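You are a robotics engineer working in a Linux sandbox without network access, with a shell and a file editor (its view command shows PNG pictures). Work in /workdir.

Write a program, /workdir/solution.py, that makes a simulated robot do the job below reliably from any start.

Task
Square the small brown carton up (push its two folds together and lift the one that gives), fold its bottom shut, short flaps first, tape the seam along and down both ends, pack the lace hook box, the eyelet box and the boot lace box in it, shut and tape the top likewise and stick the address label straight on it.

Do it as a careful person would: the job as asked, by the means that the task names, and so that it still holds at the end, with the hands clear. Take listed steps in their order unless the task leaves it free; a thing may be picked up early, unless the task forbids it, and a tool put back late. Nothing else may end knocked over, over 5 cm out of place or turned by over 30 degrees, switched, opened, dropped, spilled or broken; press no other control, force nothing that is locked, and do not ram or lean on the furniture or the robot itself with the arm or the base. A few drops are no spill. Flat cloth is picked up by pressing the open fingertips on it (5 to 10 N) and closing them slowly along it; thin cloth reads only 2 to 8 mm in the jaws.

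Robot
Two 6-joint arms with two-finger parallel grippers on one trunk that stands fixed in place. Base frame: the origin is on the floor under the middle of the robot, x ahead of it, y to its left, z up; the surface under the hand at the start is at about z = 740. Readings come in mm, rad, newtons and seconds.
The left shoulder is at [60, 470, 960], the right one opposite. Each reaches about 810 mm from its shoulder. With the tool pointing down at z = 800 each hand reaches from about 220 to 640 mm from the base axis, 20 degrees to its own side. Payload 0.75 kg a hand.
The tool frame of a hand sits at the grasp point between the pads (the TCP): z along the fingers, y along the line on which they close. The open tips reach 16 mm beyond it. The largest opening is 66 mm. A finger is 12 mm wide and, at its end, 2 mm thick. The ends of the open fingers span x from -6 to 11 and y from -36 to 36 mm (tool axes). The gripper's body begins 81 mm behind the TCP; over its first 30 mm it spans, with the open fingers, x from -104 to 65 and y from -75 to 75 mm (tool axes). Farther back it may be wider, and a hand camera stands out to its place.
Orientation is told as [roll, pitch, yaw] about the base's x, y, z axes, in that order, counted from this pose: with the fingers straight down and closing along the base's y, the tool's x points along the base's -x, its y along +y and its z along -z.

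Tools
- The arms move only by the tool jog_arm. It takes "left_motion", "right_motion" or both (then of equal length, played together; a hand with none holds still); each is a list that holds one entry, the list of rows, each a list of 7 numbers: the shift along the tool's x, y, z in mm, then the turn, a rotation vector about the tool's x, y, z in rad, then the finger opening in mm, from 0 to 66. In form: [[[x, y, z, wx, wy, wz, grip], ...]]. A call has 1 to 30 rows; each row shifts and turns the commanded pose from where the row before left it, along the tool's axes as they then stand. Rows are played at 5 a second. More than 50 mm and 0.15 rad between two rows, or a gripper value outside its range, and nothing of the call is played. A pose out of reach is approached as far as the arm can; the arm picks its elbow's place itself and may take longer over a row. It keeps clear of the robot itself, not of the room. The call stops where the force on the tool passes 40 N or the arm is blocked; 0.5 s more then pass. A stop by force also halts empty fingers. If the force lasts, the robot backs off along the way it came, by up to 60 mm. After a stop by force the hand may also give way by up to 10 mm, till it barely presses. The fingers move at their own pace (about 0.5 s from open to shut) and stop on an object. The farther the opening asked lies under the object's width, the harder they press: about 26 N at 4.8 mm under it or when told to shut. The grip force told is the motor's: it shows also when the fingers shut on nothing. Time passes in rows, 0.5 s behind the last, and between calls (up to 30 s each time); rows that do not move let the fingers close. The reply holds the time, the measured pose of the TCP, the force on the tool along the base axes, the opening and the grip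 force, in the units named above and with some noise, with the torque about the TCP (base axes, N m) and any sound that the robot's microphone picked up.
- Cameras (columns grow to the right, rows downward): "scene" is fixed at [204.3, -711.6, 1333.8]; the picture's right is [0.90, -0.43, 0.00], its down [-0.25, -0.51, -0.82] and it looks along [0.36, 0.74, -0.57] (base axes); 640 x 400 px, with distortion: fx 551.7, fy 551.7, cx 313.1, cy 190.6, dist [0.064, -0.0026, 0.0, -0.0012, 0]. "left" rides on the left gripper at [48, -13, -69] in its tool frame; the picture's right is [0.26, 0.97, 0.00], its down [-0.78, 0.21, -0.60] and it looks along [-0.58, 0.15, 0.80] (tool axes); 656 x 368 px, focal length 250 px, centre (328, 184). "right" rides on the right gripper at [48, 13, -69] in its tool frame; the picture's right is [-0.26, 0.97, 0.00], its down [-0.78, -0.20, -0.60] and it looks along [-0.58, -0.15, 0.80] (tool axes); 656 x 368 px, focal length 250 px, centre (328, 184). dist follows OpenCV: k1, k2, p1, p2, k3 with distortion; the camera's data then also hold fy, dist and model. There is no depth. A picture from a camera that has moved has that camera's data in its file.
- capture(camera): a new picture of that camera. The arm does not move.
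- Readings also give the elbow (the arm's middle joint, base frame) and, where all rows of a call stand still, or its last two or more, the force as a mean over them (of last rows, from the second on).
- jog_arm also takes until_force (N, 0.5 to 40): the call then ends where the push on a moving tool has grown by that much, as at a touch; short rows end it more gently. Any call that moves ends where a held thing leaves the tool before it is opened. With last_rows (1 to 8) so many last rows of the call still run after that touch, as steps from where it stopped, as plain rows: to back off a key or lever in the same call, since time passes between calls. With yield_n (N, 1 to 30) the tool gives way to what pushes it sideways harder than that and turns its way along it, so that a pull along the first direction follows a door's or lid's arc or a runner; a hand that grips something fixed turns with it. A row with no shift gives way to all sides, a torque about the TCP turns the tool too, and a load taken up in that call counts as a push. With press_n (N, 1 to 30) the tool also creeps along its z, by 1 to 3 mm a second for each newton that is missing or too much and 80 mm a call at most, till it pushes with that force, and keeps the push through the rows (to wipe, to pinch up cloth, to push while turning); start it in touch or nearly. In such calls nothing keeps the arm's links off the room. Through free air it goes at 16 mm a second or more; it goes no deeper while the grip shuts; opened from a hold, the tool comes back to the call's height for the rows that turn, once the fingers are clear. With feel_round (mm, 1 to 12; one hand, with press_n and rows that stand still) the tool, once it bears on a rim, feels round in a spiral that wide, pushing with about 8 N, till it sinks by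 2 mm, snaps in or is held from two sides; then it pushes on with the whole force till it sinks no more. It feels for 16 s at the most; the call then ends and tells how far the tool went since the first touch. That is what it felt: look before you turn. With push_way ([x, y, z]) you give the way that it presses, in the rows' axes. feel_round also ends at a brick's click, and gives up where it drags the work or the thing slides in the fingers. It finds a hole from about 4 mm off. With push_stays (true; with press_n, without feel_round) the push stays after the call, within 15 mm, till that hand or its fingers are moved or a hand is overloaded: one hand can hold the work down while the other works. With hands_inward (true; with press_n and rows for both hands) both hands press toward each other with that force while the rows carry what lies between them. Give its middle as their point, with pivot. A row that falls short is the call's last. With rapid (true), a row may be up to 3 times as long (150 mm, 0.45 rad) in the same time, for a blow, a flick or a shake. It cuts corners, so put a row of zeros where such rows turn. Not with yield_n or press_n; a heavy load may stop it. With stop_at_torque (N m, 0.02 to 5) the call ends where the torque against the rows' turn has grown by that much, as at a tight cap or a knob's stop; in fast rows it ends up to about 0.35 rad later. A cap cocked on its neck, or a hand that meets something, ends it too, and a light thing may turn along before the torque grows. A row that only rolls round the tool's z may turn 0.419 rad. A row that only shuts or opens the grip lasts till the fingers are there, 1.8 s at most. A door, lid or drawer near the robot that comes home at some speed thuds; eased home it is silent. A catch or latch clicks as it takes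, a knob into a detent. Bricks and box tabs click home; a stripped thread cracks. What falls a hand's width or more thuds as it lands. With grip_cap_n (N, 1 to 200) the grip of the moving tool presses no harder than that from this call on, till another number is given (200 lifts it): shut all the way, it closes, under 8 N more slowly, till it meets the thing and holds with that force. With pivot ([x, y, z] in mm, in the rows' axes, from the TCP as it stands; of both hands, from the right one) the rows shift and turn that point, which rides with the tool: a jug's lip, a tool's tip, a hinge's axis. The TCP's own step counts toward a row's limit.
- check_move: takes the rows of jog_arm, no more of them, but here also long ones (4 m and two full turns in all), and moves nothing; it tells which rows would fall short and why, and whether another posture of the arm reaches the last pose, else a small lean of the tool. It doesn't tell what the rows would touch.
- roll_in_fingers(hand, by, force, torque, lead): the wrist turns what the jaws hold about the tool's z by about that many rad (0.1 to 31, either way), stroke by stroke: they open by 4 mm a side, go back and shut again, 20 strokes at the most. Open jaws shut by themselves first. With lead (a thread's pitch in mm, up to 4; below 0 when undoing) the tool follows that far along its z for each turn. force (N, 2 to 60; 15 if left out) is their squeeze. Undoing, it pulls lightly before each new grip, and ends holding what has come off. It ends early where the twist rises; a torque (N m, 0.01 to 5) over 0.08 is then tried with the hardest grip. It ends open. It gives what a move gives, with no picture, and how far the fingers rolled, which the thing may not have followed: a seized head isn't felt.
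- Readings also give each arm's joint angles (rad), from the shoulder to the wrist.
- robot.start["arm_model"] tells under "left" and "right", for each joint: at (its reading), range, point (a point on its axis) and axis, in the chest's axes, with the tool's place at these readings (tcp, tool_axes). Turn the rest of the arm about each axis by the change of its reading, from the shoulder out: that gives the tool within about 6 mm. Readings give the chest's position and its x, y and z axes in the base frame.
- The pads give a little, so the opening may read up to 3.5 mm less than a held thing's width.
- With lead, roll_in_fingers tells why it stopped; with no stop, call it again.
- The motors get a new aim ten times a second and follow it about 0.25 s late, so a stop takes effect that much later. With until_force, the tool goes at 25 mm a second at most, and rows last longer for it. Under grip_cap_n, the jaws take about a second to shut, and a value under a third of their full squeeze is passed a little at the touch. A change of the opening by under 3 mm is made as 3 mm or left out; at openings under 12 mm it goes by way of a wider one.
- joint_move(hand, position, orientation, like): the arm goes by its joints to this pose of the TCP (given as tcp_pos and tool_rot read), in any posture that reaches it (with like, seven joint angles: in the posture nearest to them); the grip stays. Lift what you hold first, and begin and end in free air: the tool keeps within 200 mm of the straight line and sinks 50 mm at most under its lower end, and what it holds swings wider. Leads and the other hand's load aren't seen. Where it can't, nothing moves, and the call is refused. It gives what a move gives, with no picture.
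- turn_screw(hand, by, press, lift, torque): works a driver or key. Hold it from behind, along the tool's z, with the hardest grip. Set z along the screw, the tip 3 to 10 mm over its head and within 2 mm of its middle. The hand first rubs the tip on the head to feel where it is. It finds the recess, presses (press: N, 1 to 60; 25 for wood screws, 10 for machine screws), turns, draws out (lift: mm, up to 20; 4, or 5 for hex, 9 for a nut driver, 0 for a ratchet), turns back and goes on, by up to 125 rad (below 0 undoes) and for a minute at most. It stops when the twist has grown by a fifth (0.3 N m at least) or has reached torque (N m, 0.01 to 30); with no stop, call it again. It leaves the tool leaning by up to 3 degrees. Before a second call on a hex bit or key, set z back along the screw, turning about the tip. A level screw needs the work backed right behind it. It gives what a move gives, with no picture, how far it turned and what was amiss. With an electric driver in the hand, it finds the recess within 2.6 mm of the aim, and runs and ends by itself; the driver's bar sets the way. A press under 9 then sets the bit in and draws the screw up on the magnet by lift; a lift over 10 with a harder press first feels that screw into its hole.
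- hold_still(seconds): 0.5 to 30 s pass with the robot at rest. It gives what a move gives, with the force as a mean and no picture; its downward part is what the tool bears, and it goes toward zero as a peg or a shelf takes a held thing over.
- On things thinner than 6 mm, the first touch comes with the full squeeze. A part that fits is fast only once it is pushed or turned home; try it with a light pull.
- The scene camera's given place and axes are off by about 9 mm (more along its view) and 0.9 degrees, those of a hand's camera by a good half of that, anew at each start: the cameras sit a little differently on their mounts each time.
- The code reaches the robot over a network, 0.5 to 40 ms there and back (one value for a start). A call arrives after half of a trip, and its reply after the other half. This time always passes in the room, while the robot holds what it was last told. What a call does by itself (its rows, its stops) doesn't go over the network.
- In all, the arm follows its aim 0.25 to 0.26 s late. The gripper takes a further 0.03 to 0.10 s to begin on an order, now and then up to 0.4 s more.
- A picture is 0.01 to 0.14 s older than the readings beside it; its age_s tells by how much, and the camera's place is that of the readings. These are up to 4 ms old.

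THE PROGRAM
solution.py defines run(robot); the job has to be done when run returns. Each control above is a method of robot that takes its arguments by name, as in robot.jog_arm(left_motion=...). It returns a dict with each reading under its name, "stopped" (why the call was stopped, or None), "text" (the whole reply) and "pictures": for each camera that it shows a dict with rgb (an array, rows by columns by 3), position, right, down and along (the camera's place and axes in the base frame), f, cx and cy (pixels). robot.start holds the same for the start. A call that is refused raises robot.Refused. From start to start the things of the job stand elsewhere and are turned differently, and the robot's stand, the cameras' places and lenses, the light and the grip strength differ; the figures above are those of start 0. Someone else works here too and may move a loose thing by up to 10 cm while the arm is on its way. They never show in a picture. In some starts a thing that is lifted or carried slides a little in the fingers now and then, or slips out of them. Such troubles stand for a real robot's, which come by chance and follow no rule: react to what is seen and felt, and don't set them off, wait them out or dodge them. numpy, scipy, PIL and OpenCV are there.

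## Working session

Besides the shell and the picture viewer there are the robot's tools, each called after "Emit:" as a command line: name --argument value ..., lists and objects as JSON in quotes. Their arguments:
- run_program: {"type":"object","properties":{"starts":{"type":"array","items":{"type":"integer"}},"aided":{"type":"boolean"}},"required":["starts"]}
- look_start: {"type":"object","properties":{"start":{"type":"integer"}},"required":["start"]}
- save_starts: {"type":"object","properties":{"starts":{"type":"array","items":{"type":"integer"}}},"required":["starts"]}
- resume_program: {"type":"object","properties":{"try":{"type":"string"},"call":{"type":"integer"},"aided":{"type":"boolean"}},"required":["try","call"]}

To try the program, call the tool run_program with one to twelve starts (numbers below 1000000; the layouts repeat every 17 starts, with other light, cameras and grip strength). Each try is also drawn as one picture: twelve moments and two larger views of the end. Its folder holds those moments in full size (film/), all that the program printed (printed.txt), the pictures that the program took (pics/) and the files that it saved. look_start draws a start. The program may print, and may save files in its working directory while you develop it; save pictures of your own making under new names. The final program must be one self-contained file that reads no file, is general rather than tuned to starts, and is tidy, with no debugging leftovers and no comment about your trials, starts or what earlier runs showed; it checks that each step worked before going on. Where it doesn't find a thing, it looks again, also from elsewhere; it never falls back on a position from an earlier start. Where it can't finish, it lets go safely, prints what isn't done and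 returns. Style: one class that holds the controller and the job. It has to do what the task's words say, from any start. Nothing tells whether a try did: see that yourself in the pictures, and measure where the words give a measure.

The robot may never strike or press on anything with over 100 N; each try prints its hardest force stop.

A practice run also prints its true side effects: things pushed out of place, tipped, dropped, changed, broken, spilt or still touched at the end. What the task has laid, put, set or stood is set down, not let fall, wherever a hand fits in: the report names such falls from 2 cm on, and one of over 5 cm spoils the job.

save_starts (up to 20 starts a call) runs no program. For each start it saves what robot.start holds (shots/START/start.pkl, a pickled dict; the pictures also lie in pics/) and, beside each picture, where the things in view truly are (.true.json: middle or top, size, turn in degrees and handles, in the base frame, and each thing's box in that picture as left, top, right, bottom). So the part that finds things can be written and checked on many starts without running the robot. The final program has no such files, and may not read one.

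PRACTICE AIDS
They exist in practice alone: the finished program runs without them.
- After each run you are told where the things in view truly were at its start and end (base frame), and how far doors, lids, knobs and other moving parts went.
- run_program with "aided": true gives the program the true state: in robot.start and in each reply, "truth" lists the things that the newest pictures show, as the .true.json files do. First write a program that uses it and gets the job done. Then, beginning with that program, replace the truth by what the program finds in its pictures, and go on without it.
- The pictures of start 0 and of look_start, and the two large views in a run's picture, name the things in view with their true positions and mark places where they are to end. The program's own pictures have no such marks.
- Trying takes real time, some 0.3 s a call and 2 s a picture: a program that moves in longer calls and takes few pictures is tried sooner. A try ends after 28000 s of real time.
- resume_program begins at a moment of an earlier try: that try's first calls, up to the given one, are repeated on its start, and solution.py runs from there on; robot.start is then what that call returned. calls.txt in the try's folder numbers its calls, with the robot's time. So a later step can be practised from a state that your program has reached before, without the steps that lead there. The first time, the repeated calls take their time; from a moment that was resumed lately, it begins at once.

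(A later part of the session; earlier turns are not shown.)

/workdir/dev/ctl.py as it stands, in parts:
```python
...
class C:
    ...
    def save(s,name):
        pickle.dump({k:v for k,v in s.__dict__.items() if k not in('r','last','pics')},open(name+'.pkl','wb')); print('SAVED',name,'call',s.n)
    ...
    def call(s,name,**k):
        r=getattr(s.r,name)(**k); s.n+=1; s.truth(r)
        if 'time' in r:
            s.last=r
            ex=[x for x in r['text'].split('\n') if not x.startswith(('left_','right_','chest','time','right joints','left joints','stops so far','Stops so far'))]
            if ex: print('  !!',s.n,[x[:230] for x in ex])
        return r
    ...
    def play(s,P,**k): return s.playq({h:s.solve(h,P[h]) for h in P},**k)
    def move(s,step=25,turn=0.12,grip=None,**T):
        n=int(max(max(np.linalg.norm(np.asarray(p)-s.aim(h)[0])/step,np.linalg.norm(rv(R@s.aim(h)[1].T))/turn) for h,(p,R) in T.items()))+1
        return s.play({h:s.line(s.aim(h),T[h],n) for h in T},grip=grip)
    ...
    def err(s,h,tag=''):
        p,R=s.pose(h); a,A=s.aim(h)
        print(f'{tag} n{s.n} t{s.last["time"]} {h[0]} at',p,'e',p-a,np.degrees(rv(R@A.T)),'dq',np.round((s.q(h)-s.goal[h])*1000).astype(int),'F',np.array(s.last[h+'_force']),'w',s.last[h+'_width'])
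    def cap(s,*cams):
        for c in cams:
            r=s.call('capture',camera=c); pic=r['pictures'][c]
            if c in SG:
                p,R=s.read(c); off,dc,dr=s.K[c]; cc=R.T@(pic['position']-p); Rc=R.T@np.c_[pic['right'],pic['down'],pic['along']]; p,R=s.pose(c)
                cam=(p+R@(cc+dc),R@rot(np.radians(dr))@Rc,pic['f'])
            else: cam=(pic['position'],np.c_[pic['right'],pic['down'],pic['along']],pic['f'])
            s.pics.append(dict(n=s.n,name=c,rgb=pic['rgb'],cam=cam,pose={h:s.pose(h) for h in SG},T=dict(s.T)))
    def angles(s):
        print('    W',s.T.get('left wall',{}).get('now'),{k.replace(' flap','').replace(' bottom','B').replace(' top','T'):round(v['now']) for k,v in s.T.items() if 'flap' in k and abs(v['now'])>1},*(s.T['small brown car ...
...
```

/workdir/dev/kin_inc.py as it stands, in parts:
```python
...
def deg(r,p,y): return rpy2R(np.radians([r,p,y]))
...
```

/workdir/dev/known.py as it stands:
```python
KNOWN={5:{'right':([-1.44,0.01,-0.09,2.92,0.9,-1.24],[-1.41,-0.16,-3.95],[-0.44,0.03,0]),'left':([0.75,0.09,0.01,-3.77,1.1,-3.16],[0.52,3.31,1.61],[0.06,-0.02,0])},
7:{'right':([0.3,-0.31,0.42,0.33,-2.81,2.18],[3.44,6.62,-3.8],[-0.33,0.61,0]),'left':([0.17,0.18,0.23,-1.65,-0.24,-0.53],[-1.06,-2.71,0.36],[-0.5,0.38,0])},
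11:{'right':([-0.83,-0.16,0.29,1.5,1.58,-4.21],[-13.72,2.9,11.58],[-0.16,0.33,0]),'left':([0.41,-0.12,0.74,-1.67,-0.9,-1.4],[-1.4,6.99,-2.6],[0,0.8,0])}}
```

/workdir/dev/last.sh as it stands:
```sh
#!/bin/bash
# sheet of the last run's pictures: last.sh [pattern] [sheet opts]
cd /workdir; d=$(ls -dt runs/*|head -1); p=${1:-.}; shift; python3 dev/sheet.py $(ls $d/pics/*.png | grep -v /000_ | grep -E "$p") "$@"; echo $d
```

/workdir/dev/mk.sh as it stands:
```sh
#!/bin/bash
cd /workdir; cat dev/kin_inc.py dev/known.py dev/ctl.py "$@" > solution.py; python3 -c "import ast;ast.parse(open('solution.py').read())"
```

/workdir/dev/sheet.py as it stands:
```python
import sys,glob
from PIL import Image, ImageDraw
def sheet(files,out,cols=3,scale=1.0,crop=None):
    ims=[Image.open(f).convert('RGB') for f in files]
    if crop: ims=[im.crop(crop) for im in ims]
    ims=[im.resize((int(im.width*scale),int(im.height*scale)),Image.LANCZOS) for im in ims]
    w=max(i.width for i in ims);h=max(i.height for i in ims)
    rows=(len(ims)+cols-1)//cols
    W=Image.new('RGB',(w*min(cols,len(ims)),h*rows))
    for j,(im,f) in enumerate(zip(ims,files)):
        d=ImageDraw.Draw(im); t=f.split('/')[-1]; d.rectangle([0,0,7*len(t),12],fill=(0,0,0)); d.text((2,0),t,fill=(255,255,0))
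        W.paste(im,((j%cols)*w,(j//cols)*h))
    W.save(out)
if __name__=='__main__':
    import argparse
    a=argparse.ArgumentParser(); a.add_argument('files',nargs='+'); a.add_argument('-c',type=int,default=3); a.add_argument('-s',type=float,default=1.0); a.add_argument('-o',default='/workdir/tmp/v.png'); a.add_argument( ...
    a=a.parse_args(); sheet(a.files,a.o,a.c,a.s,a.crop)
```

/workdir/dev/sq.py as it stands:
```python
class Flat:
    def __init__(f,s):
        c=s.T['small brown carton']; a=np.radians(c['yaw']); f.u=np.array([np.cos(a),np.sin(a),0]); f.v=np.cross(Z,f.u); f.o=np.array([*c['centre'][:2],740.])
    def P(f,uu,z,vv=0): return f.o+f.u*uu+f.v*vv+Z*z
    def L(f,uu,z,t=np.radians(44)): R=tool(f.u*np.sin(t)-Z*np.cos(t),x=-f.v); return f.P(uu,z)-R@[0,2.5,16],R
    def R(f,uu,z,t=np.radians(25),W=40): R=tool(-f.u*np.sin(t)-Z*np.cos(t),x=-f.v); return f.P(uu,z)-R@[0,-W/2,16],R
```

View /workdir/tmp/v.png

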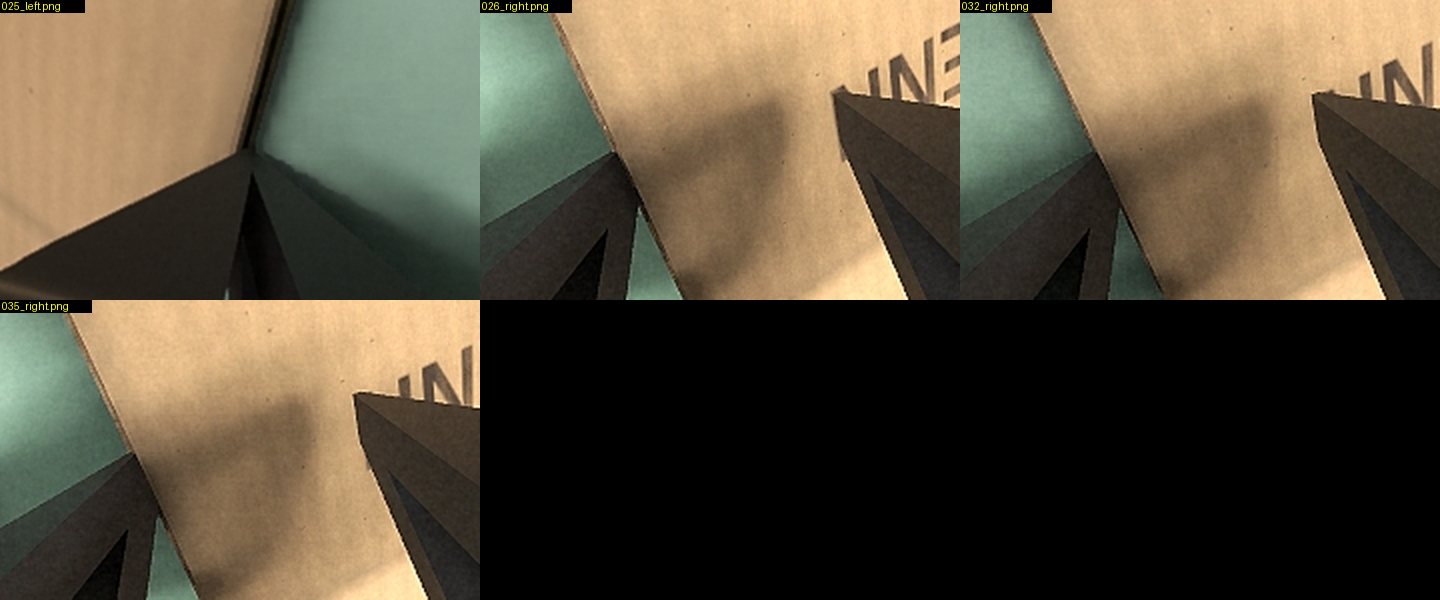

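```bash
cd /workdir
cat > dev/e5.py <<'E'
def job(robot,box):
    s=C(robot,state='/workdir/runs/020_start5/a.pkl'); box.append(s)
    f=Flat(s)
    def arc(a,b,du,dz,r=141):
        s.play({'right':[f.R(100+du+r*np.cos(t),3.5+dz+r*np.sin(t)) for t in np.radians(np.linspace(a,b,int(abs(b-a)/4)+2))]}); s.err('right',b); s.cap('right'); s.angles()
    arc(20,45,-10,0); s.err('left'); arc(45,65,-8,0); s.err('left'); arc(65,82,-6,0); s.err('left'); s.cap('scene'); s.save('a')
    arc(82,82,-6,-22); s.move(left=f.L(-160,50)); s.move(left=f.L(-260,200)); s.cap('scene'); s.angles(); s.save('b')
    for th in (110,130,145,160):
        arc(82 if th==110 else 70,th,-6,-22); s.cap('scene'); arc(th,70,-6,-22); s.cap('scene')
        s.move(right=f.R(100-6+48,170)); s.cap('right'); s.angles(); s.save(f'c{th}'); break
E
dev/mk.sh dev/sq.py dev/e5.py
```

```text
(no output)
```

Emit:
resume_program --try "020_start5" --call 30 --aided true

```text
start 5: the program ran to its end; ended at 35 s after 8 calls; force stops 1, the hardest at 42 N; side effects: findings right is still touched; findings back is still touched; findings left is still touched; picture: runs/021_start5/film.png
truly, at the start (base frame, mm): small brown carton middle [405.0, -157.0, 742.0], turned -93.0 degrees; lace hook box middle [316.0, 203.0, 766.0], turned -86.0 degrees; small brown carton inside top [361.0, -155.0, 813.0], turned -93.0 degrees; eyelet box middle [321.0, 117.0, 765.0], turned -86.0 degrees; boot lace box middle [327.0, 33.0, 764.0], turned -86.0 degrees; address label middle [461.0, 171.0, 815.0], turned -101.0 degrees; small brown carton back wall middle [398.0, -297.0, 751.0], turned to 178.0 degrees (shut 90.0, open 0.0); small brown carton left wall middle [407.0, -127.0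, 748.0], turned to 2.0 degrees (shut 90.0, open 0.0); small brown carton left bottom flap middle [325.0, -122.0, 748.0], turned to 0.0 degrees (shut 90.0, open 0.0); small brown carton front bottom flap middle [319.0, -152.0, 742.0], turned to 0.0 degrees (shut 90.0, open 0.0); small brown carton back bottom flap middle [312.0, -292.0, 751.0], turned to 0.0 degrees (shut 90.0, open 0.0); small brown carton right wall middle [396.0, -327.0, 744.0], turned to 2.0 degrees (shut 90.0, open 0.0); small brown carton right bottom flap middle [314.0, -322.0, 744.0], turned to -0.0 degrees (shut 90.0, open 0.0); small brown carton left top flap middle [489.0, -131.0, 748.0], turned to 0.0 degrees (shut 90.0, open 0.0); small brown carton front top flap middle [492.0, -162.0, 742.0], turned to 0.0 degrees (shut 90.0, open 0.0); small brown carton back top flap middle [484.0, -301.0, 751.0], turned to 0.0 degrees (shut 90.0, open 0.0)
truly, at the end (base frame, mm): small brown carton middle [409.0, -227.0, 743.0], turned -90.0 degrees; lace hook box middle [316.0, 203.0, 766.0], turned -86.0 degrees; eyelet box middle [321.0, 117.0, 765.0], turned -86.0 degrees; boot lace box middle [327.0, 33.0, 764.0], turned -86.0 degrees; address label middle [461.0, 171.0, 815.0], turned -101.0 degrees; small brown carton left wall middle [409.0, -129.0, 815.0], turned to 87.6 degrees (shut 90.0, open 0.0); small brown carton back wall middle [410.0, -234.0, 886.0], turned to 92.4 degrees (shut 90.0, open 0.0); small brown carton right wall middle [410.0, -333.0, 813.0], turned to 87.6 degrees (shut 90.0, open 0.0); small brown carton left top flap middle [491.0, -129.0, 815.0], turned to 0.0 degrees (shut 90.0, open 0.0); small brown carton left bottom flap middle [326.0, -130.0, 816.0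], turned to 0.0 degrees (shut 90.0, open 0.0); small brown carton right top flap middle [493.0, -332.0, 813.0], turned to 0.1 degrees (shut 90.0, open 0.0); small brown carton back top flap middle [496.0, -234.0, 886.0], turned to 0.0 degrees (shut 90.0, open 0.0); small brown carton right bottom flap middle [328.0, -333.0, 813.0], turned to 0.1 degrees (shut 90.0, open 0.0); small brown carton back bottom flap middle [323.0, -235.0, 886.0], turned to 0.0 degrees (shut 90.0, open 0.0); small brown carton front bottom flap middle [323.0, -228.0, 743.0], turned to 0.0 degrees (shut 90.0, open 0.0); goods board middle [321.0, 119.0, 744.0], turned -86.0 degrees
truly, parts that move: small brown carton back wall turns from 90 (shut) to 0 (open) degrees: 178 at the start, 92.4 to 178 on the way, 92.4 at the end; small brown carton left wall turns from 90 (shut) to 0 (open) degrees: 2 at the start, 2 to 87.6 on the way, 87.6 at the end; small brown carton left bottom flap turns from 90 (shut) to 0 (open) degrees: 0 at the start, 0 to 0 on the way, 0 at the end; small brown carton front bottom flap turns from 90 (shut) to 0 (open) degrees: 0 at the start, 0 to 0 on the way, 0 at the end; small brown carton back bottom flap turns from 90 (shut) to 0 (open) degrees: 0 at the start, 0 to 0 on the way, 0 at the end; small brown carton right wall turns from 90 (shut) to 0 (open) degrees: 2 at the start, 2 to 87.6 on the way, 87.6 at the end; small brown carton right bottom flap turns from 90 (shut) to 0 (open) degrees: -0 at the start, -0 to 0.1 on the way, 0.1 at the end; small brown carton left top flap turns from 90 (shut) to 0 (open) degrees: 0 at the start, 0 to 0 on the way, 0 at the end
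45 n31 t30.1 r at [ 405.1 -412.6  866.1] e [ 2.2 -9.3 -0. ] [-0.7 -0.4 -0.9] dq [-20  -2  -2 -13  -5   2] F [-2.8 -8.  -3.2] w 40.7
    W 45.4 {} [407.0, -226.0, 742.0] -91.0 0
 n32 t30.1 l at [ 411.6 -109.5  755. ] e [8.6 3.2 3.8] [-0.2 -0.1  0.3] dq [-15   0 -13  -5  12   2] F [-1.7 11.6  8.3] w 0.0
65 n33 t32.1 r at [ 406.2 -371.2  895.2] e [ 2.6 -6.   1. ] [-0.3 -0.2 -0.5] dq [-15   0  -6  -8   3   0] F [ 0.4 -4.3 -4.2] w 40.3
    W 67.1 {} [408.0, -227.0, 742.0] -91.0 0
 n34 t32.1 l at [ 410.6 -110.2  754.9] e [7.6 2.5 3.7] [-0.2 -0.1  0.2] dq [-13   1 -14  -5  13   1] F [-2.1 10.5  8.3] w 0.0
82 n35 t33.8 r at [ 407.8 -333.9  906.8] e [ 3.6 -6.7  0.7] [-0.6 -0.4 -0.6] dq [-14  -1  -5 -14   0   3] F [-3.3 -4.  -2.6] w 40.2
    W 83.0 {} [408.0, -227.0, 743.0] -90.0 0
 n36 t33.8 l at [ 410.6 -110.3  754.8] e [7.7 2.5 3.6] [-0.2 -0.1  0.2] dq [-13   2 -15  -5  13   1] F [-3.6 10.2  7.4] w 0.0
SAVED a call 37
  !! 38 ['stopped in row 2 (right hand): the force on the tool passed its limit at 42 N (the readings are from after the stop); the commanded pose is now the measured one']
ERR STOPPED stopped in row 2 (right hand): the force on the tool passed its limit at 42 N (the readings are from after the stop); the commanded pose is now the measured one
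```

```bash
cd /workdir; dev/last.sh 'scene|right' -c 4 -s 0.6
```

```text
runs/021_start5
```

View /workdir/tmp/v.png

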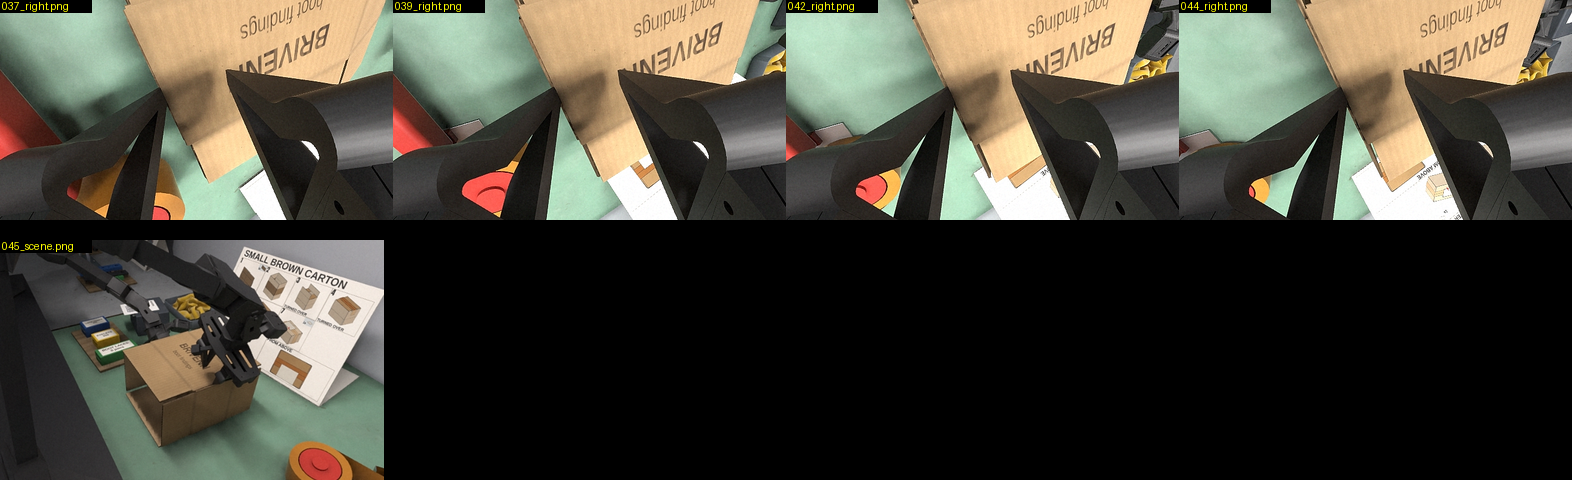

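```bash
cd /workdir; cat > dev/e5.py <<'E'
def job(robot,box):
    s=C(robot,state='/workdir/runs/021_start5/a.pkl'); box.append(s)
    f=Flat(s)
    def arc(a,b,du,dz,r=141):
        s.play({'right':[f.R(100+du+r*np.cos(t),3.5+dz+r*np.sin(t)) for t in np.radians(np.linspace(a,b,int(abs(b-a)/4)+2))]}); s.err('right',b); s.cap('right'); s.angles()
    arc(82,82,-6,-3); arc(82,82,-6,-6); s.move(left=f.L(-160,50)); s.move(left=f.L(-260,200)); s.cap('scene'); s.angles(); s.save('b')
    arc(82,100,-6,-6); arc(100,120,-6,-6); arc(120,140,-6,-6);  s.cap('scene'); s.save('c'); arc(140,110,-6,-6); arc(110,90,-6,-6); arc(90,70,-6,-3)
    s.move(right=f.R(100-6+60,170)); s.cap('scene'); s.angles()
E
dev/mk.sh dev/sq.py dev/e5.py
```

```text
(no output)
```

Emit:
resume_program --try "021_start5" --call 37 --aided true

```text
start 5: the program ran to its end; ended at 52 s after 22 calls; force stops 0; side effects: none; picture: runs/022_start5/film.png
truly, at the start (base frame, mm): small brown carton middle [405.0, -157.0, 742.0], turned -93.0 degrees; lace hook box middle [316.0, 203.0, 766.0], turned -86.0 degrees; small brown carton inside top [361.0, -155.0, 813.0], turned -93.0 degrees; eyelet box middle [321.0, 117.0, 765.0], turned -86.0 degrees; boot lace box middle [327.0, 33.0, 764.0], turned -86.0 degrees; address label middle [461.0, 171.0, 815.0], turned -101.0 degrees; small brown carton back wall middle [398.0, -297.0, 751.0], turned to 178.0 degrees (shut 90.0, open 0.0); small brown carton left wall middle [407.0, -127.0, 748.0], turned to 2.0 degrees (shut 90.0, open 0.0); small brown carton left bottom flap middle [325.0, -122.0, 748.0], turned to 0.0 degrees (shut 90.0, open 0.0); small brown carton front bottom flap middle [319.0, -152.0, 742.0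], turned to 0.0 degrees (shut 90.0, open 0.0); small brown carton back bottom flap middle [312.0, -292.0, 751.0], turned to 0.0 degrees (shut 90.0, open 0.0); small brown carton right wall middle [396.0, -327.0, 744.0], turned to 2.0 degrees (shut 90.0, open 0.0); small brown carton right bottom flap middle [314.0, -322.0, 744.0], turned to -0.0 degrees (shut 90.0, open 0.0); small brown carton left top flap middle [489.0, -131.0, 748.0], turned to 0.0 degrees (shut 90.0, open 0.0); small brown carton front top flap middle [492.0, -162.0, 742.0], turned to 0.0 degrees (shut 90.0, open 0.0); small brown carton back top flap middle [484.0, -301.0, 751.0], turned to 0.0 degrees (shut 90.0, open 0.0)
truly, at the end (base frame, mm): small brown carton middle [408.0, -226.0, 742.0], turned -90.0 degrees; lace hook box middle [316.0, 203.0, 766.0], turned -86.0 degrees; eyelet box middle [321.0, 117.0, 765.0], turned -86.0 degrees; boot lace box middle [326.0, 34.0, 764.0], turned -86.0 degrees; address label middle [461.0, 171.0, 815.0], turned -101.0 degrees; small brown carton back wall middle [408.0, -271.0, 878.0], turned to 108.4 degrees (shut 90.0, open 0.0); small brown carton right wall middle [408.0, -350.0, 810.0], turned to 71.6 degrees (shut 90.0, open 0.0); small brown carton back top flap middle [495.0, -271.0, 878.0], turned to 0.0 degrees (shut 90.0, open 0.0); small brown carton back bottom flap middle [322.0, -270.0, 878.0], turned to 0.0 degrees (shut 90.0, open 0.0); small brown carton right top flap middle [491.0, -350.0, 809.0], turned to 0.1 degrees (shut 90.0, open 0.0); small brown carton right bottom flap middle [326.0, -350.0, 809.0], turned to 0.1 degrees (shut 90.0, open 0.0); label feeder middle [486.0, 167.0, 777.0], turned -101.0 degrees; small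 brown carton left wall middle [408.0, -147.0, 811.0], turned to 71.6 degrees (shut 90.0, open 0.0); goods board middle [321.0, 119.0, 744.0], turned -86.0 degrees; small brown carton left bottom flap middle [326.0, -147.0, 811.0], turned to 0.0 degrees (shut 90.0, open 0.0); small brown carton left top flap middle [491.0, -147.0, 811.0], turned to 0.0 degrees (shut 90.0, open 0.0)
truly, parts that move: small brown carton back wall turns from 90 (shut) to 0 (open) degrees: 178 at the start, 45 to 178 on the way, 108.4 at the end; small brown carton left wall turns from 90 (shut) to 0 (open) degrees: 2 at the start, 2 to 135 on the way, 71.6 at the end; small brown carton left bottom flap turns from 90 (shut) to 0 (open) degrees: 0 at the start, 0 to 0 on the way, 0 at the end; small brown carton front bottom flap turns from 90 (shut) to 0 (open) degrees: 0 at the start, 0 to 0.1 on the way, 0.1 at the end; small brown carton back bottom flap turns from 90 (shut) to 0 (open) degrees: 0 at the start, 0 to 0 on the way, 0 at the end; small brown carton right wall turns from 90 (shut) to 0 (open) degrees: 2 at the start, 2 to 135 on the way, 71.6 at the end; small brown carton right bottom flap turns from 90 (shut) to 0 (open) degrees: -0 at the start, -0 to 0.1 on the way, 0.1 at the end; small brown carton left top flap turns from 90 (shut) to 0 (open) degrees: 0 at the start, 0 to 0 on the way, 0 at the end
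82 n38 t34.7 r at [ 409.9 -334.5  905.6] e [ 1.9 -5.2  2.5] [-0.5 -0.3 -0.2] dq [-11  -6  -4 -13   5   3] F [-11.6  -3.2   3. ] w 40.0
    W 83.2 {} [409.0, -227.0, 743.0] -90.0 0
82 n40 t35.6 r at [ 411.3 -333.7  905.6] e [ 3.3 -4.4  5.5] [-0.2 -0.7 -0.2] dq [-11 -10  -9 -10   8   3] F [-1.2 -3.2 11.7] w 39.8
    W 83.6 {} [410.0, -227.0, 742.0] -89.0 0
    W 83.3 {} [410.0, -227.0, 742.0] -89.0 0
SAVED b call 44
100 n45 t40.8 r at [ 411.4 -286.3  904.1] e [ 3.4 -1.1  4.8] [-0.1 -0.6 -0.7] dq [-3 -9 -7 -7 -1 15] F [-8.6 -4.2  4.8] w 39.8
    W 102.6 {} [410.0, -227.0, 742.0] -89.0 0
120 n47 t42.7 r at [ 411.3 -239.5  885.3] e [ 3.3 -0.4  2.7] [ 0.  -0.4 -0.8] dq [-2 -3 -5 -4 -4 14] F [-8.5 -4.3  4.2] w 39.9
    W 123.4 {} [410.0, -227.0, 742.0] -89.0 0
140 n49 t44.8 r at [ 417.5 -203.5  867.3] e [ 9.5 -1.9 16.2] [ 0.6 -1.9 -1.3] dq [-10 -31 -13 -15   1  25] F [-7.2 -9.8 18.4] w 39.8
    W 135.0 {} [416.0, -213.0, 742.0] -89.0 0
SAVED c call 51
110 n52 t47.1 r at [ 409.9 -260.6  896.4] e [1.9 0.8 3.5] [-0.2 -0.5 -0.1] dq [ 3 -5 -7 -9  0 11] F [9.3 5.9 0.5] w 39.6
    W 113.4 {} [408.0, -226.0, 742.0] -90.0 0
90 n54 t49.0 r at [ 409.8 -310.3  906.8] e [ 1.8 -0.6  5.4] [-0.1 -0.6 -0.2] dq [ -1 -11  -6  -6   4   8] F [8.  3.4 5.1] w 39.5
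    W 92.5 {} [408.0, -227.0, 742.0] -90.0 0
70 n56 t50.9 r at [ 408.7 -359.3  899.7] e [ 0.7 -1.4  3.7] [-0.3 -0.8 -0.2] dq [ -1 -14   3  -7  -5   6] F [ 4.2 -0.1  5.1] w 39.9
    W 71.9 {} [408.0, -227.0, 742.0] -90.0 0
    W 71.6 {} [408.0, -226.0, 742.0] -90.0 0
```

```bash
cd /workdir
cat > dev/e5.py <<'E'
def job(robot,box):
    s=C(robot,state='/workdir/runs/022_start5/b.pkl'); box.append(s)
    f=Flat(s)
    def arc(a,b,du,dz,r=141):
        s.play({'right':[f.R(100+du+r*np.cos(t),3.5+dz+r*np.sin(t)) for t in np.radians(np.linspace(a,b,int(abs(b-a)/4)+2))]}); s.cap('right'); s.angles()
    arc(82,130,-9,-6); s.call('hold_still',seconds=30); arc(130,105,-9,-4)
    for th in (100,95,90,85,80,75,70): arc(th+5,th,-9,2+(100-th)*0.3)
    s.move(right=f.R(100-6+70,170)); s.cap('scene'); s.angles(); s.save('a'); s.call('hold_still',seconds=30); s.cap('scene'); s.angles()
E
dev/mk.sh dev/sq.py dev/e5.py
```

```text
(no output)
```

Emit:
resume_program --try "022_start5" --call 44 --aided true

```text
start 5: the program ran to its end; ended at 114 s after 23 calls; force stops 0; side effects: none; picture: runs/023_start5/film.png
truly, at the start (base frame, mm): small brown carton middle [405.0, -157.0, 742.0], turned -93.0 degrees; lace hook box middle [316.0, 203.0, 766.0], turned -86.0 degrees; small brown carton inside top [361.0, -155.0, 813.0], turned -93.0 degrees; eyelet box middle [321.0, 117.0, 765.0], turned -86.0 degrees; boot lace box middle [327.0, 33.0, 764.0], turned -86.0 degrees; address label middle [461.0, 171.0, 815.0], turned -101.0 degrees; small brown carton back wall middle [398.0, -297.0, 751.0], turned to 178.0 degrees (shut 90.0, open 0.0); small brown carton left wall middle [407.0, -127.0, 748.0], turned to 2.0 degrees (shut 90.0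, open 0.0); small brown carton left bottom flap middle [325.0, -122.0, 748.0], turned to 0.0 degrees (shut 90.0, open 0.0); small brown carton front bottom flap middle [319.0, -152.0, 742.0], turned to 0.0 degrees (shut 90.0, open 0.0); small brown carton back bottom flap middle [312.0, -292.0, 751.0], turned to 0.0 degrees (shut 90.0, open 0.0); small brown carton right wall middle [396.0, -327.0, 744.0], turned to 2.0 degrees (shut 90.0, open 0.0); small brown carton right bottom flap middle [314.0, -322.0, 744.0], turned to -0.0 degrees (shut 90.0, open 0.0); small brown carton left top flap middle [489.0, -131.0, 748.0], turned to 0.0 degrees (shut 90.0, open 0.0); small brown carton front top flap middle [492.0, -162.0, 742.0], turned to 0.0 degrees (shut 90.0, open 0.0); small brown carton back top flap middle [484.0, -301.0, 751.0], turned to 0.0 degrees (shut 90.0, open 0.0)
truly, at the end (base frame, mm): small brown carton middle [412.0, -223.0, 742.0], turned -89.0 degrees; lace hook box middle [316.0, 203.0, 766.0], turned -86.0 degrees; eyelet box middle [321.0, 117.0, 765.0], turned -86.0 degrees; boot lace box middle [326.0, 34.0, 764.0], turned -86.0 degrees; address label middle [461.0, 171.0, 815.0], turned -101.0 degrees; small brown carton right wall middle [414.0, -325.0, 814.0], turned to 90.2 degrees (shut 90.0, open 0.0); small brown carton right top flap middle [497.0, -323.0, 814.0], turned to 0.1 degrees (shut 90.0, open 0.0); small brown carton right bottom flap middle [332.0, -326.0, 814.0], turned to 0.1 degrees (shut 90.0, open 0.0); small brown carton back wall middle [412.0, -222.0, 885.0], turned to 89.8 degrees (shut 90.0, open 0.0); small brown carton back top flap middle [499.0, -221.0, 885.0], turned to 0.0 degrees (shut 90.0, open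 0.0); small brown carton back bottom flap middle [326.0, -224.0, 885.0], turned to 0.0 degrees (shut 90.0, open 0.0); small brown carton left wall middle [411.0, -121.0, 814.0], turned to 90.2 degrees (shut 90.0, open 0.0); small brown carton left bottom flap middle [328.0, -122.0, 814.0], turned to -0.0 degrees (shut 90.0, open 0.0); small brown carton left top flap middle [493.0, -120.0, 814.0], turned to -0.0 degrees (shut 90.0, open 0.0); label feeder middle [486.0, 167.0, 777.0], turned -101.0 degrees; goods board middle [321.0, 119.0, 744.0], turned -86.0 degrees
truly, parts that move: small brown carton back wall turns from 90 (shut) to 0 (open) degrees: 178 at the start, 46.5 to 178 on the way, 89.8 at the end; small brown carton left wall turns from 90 (shut) to 0 (open) degrees: 2 at the start, 2 to 133.5 on the way, 90.2 at the end; small brown carton left bottom flap turns from 90 (shut) to 0 (open) degrees: 0 at the start, 0 to 0 on the way, -0 at the end; small brown carton front bottom flap turns from 90 (shut) to 0 (open) degrees: 0 at the start, 0 to 0 on the way, 0 at the end; small brown carton back bottom flap turns from 90 (shut) to 0 (open) degrees: 0 at the start, 0 to 0 on the way, 0 at the end; small brown carton right wall turns from 90 (shut) to 0 (open) degrees: 2 at the start, 2 to 133.5 on the way, 90.2 at the end; small brown carton right bottom flap turns from 90 (shut) to 0 (open) degrees: -0 at the start, -0 to 0.1 on the way, 0.1 at the end; small brown carton left top flap turns from 90 (shut) to 0 (open) degrees: 0 at the start, 0 to 0 on the way, -0 at the end
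    W 132.9 {} [413.0, -223.0, 742.0] -89.0 0
    W 108.0 {} [413.0, -223.0, 742.0] -89.0 0
    W 101.4 {} [413.0, -223.0, 742.0] -89.0 0
    W 96.2 {} [413.0, -223.0, 742.0] -89.0 0
    W 91.1 {} [413.0, -223.0, 742.0] -89.0 0
    W 90.2 {} [412.0, -223.0, 742.0] -89.0 0
    W 90.2 {} [412.0, -223.0, 742.0] -89.0 0
    W 90.2 {} [412.0, -223.0, 742.0] -89.0 0
    W 90.2 {} [412.0, -223.0, 742.0] -89.0 0
    W 90.2 {} [412.0, -223.0, 742.0] -89.0 0
SAVED a call 65
    W 90.2 {} [412.0, -223.0, 742.0] -89.0 0
```

```bash
cd /workdir
sed -i "s/s.call('hold_still',seconds=30); arc(130,105,-9,-4)/[s.call('hold_still',seconds=30) for _ in range(4)]; arc(130,120,-9,-4)/; s/for th in (100,95,90,85,80,75,70): arc(th+5,th,-9,2+(100-th)\*0.3)/for th in (110,100,90,80): arc(th+10,th,-9,2+(120-th)*0.3)/; s/s.save('a'); s.call.*//" dev/e5.py; dev/mk.sh dev/sq.py dev/e5.py
```

```text
(no output)
```

Emit:
resume_program --try "022_start5" --call 44 --aided true

```text
start 5: the program ran to its end; ended at 172 s after 18 calls; force stops 0; side effects: none; picture: runs/024_start5/film.png
truly, at the start (base frame, mm): small brown carton middle [405.0, -157.0, 742.0], turned -93.0 degrees; lace hook box middle [316.0, 203.0, 766.0], turned -86.0 degrees; small brown carton inside top [361.0, -155.0, 813.0], turned -93.0 degrees; eyelet box middle [321.0, 117.0, 765.0], turned -86.0 degrees; boot lace box middle [327.0, 33.0, 764.0], turned -86.0 degrees; address label middle [461.0, 171.0, 815.0], turned -101.0 degrees; small brown carton back wall middle [398.0, -297.0, 751.0], turned to 178.0 degrees (shut 90.0, open 0.0); small brown carton left wall middle [407.0, -127.0, 748.0], turned to 2.0 degrees (shut 90.0, open 0.0); small brown carton left bottom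 flap middle [325.0, -122.0, 748.0], turned to 0.0 degrees (shut 90.0, open 0.0); small brown carton front bottom flap middle [319.0, -152.0, 742.0], turned to 0.0 degrees (shut 90.0, open 0.0); small brown carton back bottom flap middle [312.0, -292.0, 751.0], turned to 0.0 degrees (shut 90.0, open 0.0); small brown carton right wall middle [396.0, -327.0, 744.0], turned to 2.0 degrees (shut 90.0, open 0.0); small brown carton right bottom flap middle [314.0, -322.0, 744.0], turned to -0.0 degrees (shut 90.0, open 0.0); small brown carton left top flap middle [489.0, -131.0, 748.0], turned to 0.0 degrees (shut 90.0, open 0.0); small brown carton front top flap middle [492.0, -162.0, 742.0], turned to 0.0 degrees (shut 90.0, open 0.0); small brown carton back top flap middle [484.0, -301.0, 751.0], turned to 0.0 degrees (shut 90.0, open 0.0)
truly, at the end (base frame, mm): small brown carton middle [413.0, -219.0, 742.0], turned -89.0 degrees; lace hook box middle [316.0, 203.0, 766.0], turned -86.0 degrees; eyelet box middle [321.0, 117.0, 765.0], turned -86.0 degrees; boot lace box middle [326.0, 34.0, 764.0], turned -86.0 degrees; address label middle [461.0, 171.0, 815.0], turned -101.0 degrees; small brown carton right wall middle [415.0, -320.0, 814.0], turned to 91.2 degrees (shut 90.0, open 0.0); small brown carton right bottom flap middle [333.0, -321.0, 814.0], turned to 0.1 degrees (shut 90.0, open 0.0); small brown carton right top flap middle [498.0, -318.0, 814.0], turned to 0.1 degrees (shut 90.0, open 0.0); small brown carton back wall middle [413.0, -216.0, 885.0], turned to 88.8 degrees (shut 90.0, open 0.0); small brown carton back bottom flap middle [327.0, -218.0, 885.0], turned to 0.0 degrees (shut 90.0, open 0.0); small brown carton back top flap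 middle [499.0, -215.0, 885.0], turned to 0.0 degrees (shut 90.0, open 0.0); small brown carton left wall middle [411.0, -116.0, 814.0], turned to 91.2 degrees (shut 90.0, open 0.0); small brown carton left bottom flap middle [329.0, -118.0, 814.0], turned to -0.0 degrees (shut 90.0, open 0.0); small brown carton left top flap middle [494.0, -114.0, 814.0], turned to -0.0 degrees (shut 90.0, open 0.0); label feeder middle [486.0, 167.0, 777.0], turned -101.0 degrees; goods board middle [321.0, 119.0, 744.0], turned -86.0 degrees
truly, parts that move: small brown carton back wall turns from 90 (shut) to 0 (open) degrees: 178 at the start, 45.8 to 178 on the way, 88.8 at the end; small brown carton left wall turns from 90 (shut) to 0 (open) degrees: 2 at the start, 2 to 134.2 on the way, 91.2 at the end; small brown carton left bottom flap turns from 90 (shut) to 0 (open) degrees: 0 at the start, 0 to 0 on the way, -0 at the end; small brown carton front bottom flap turns from 90 (shut) to 0 (open) degrees: 0 at the start, 0 to 0 on the way, 0 at the end; small brown carton back bottom flap turns from 90 (shut) to 0 (open) degrees: 0 at the start, 0 to 0 on the way, 0 at the end; small brown carton right wall turns from 90 (shut) to 0 (open) degrees: 2 at the start, 2 to 134.2 on the way, 91.2 at the end; small brown carton right bottom flap turns from 90 (shut) to 0 (open) degrees: -0 at the start, -0 to 0.1 on the way, 0.1 at the end; small brown carton left top flap turns from 90 (shut) to 0 (open) degrees: 0 at the start, 0 to 0 on the way, -0 at the end
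    W 132.9 {} [413.0, -223.0, 742.0] -89.0 0
    W 123.2 {} [414.0, -224.0, 742.0] -89.0 0
    W 109.2 {} [414.0, -219.0, 742.0] -89.0 0
    W 91.9 {} [413.0, -219.0, 742.0] -89.0 0
    W 91.2 {} [413.0, -219.0, 742.0] -89.0 0
    W 91.2 {} [413.0, -219.0, 742.0] -89.0 0
    W 91.2 {} [413.0, -219.0, 742.0] -89.0 0
```

```bash
cd /workdir; ls dev runs
```

```text
dev:
an1.py
an2.py
an3.py
an4.py
base0.py
base1.py
cal.py
cal2.py
ctl.py
e1.py
e2.py
e3.py
e4.py
e5.py
e6.py
gun.py
kin.py
kin_inc.py
known.py
last.sh
mk.sh
og.py
sheet.py
sq.py
t1.py

runs:
002_start15
003_start15
004_start15
005_start11
005_start5
005_start7
006_start5
007_start5
008_start5
009_start5
010_start5
011_start5
012_start5
013_start5
014_start5
015_start5
016_start5
017_start5
018_start5
019_start5
020_start5
021_start5
022_start5
023_start5
024_start5
```

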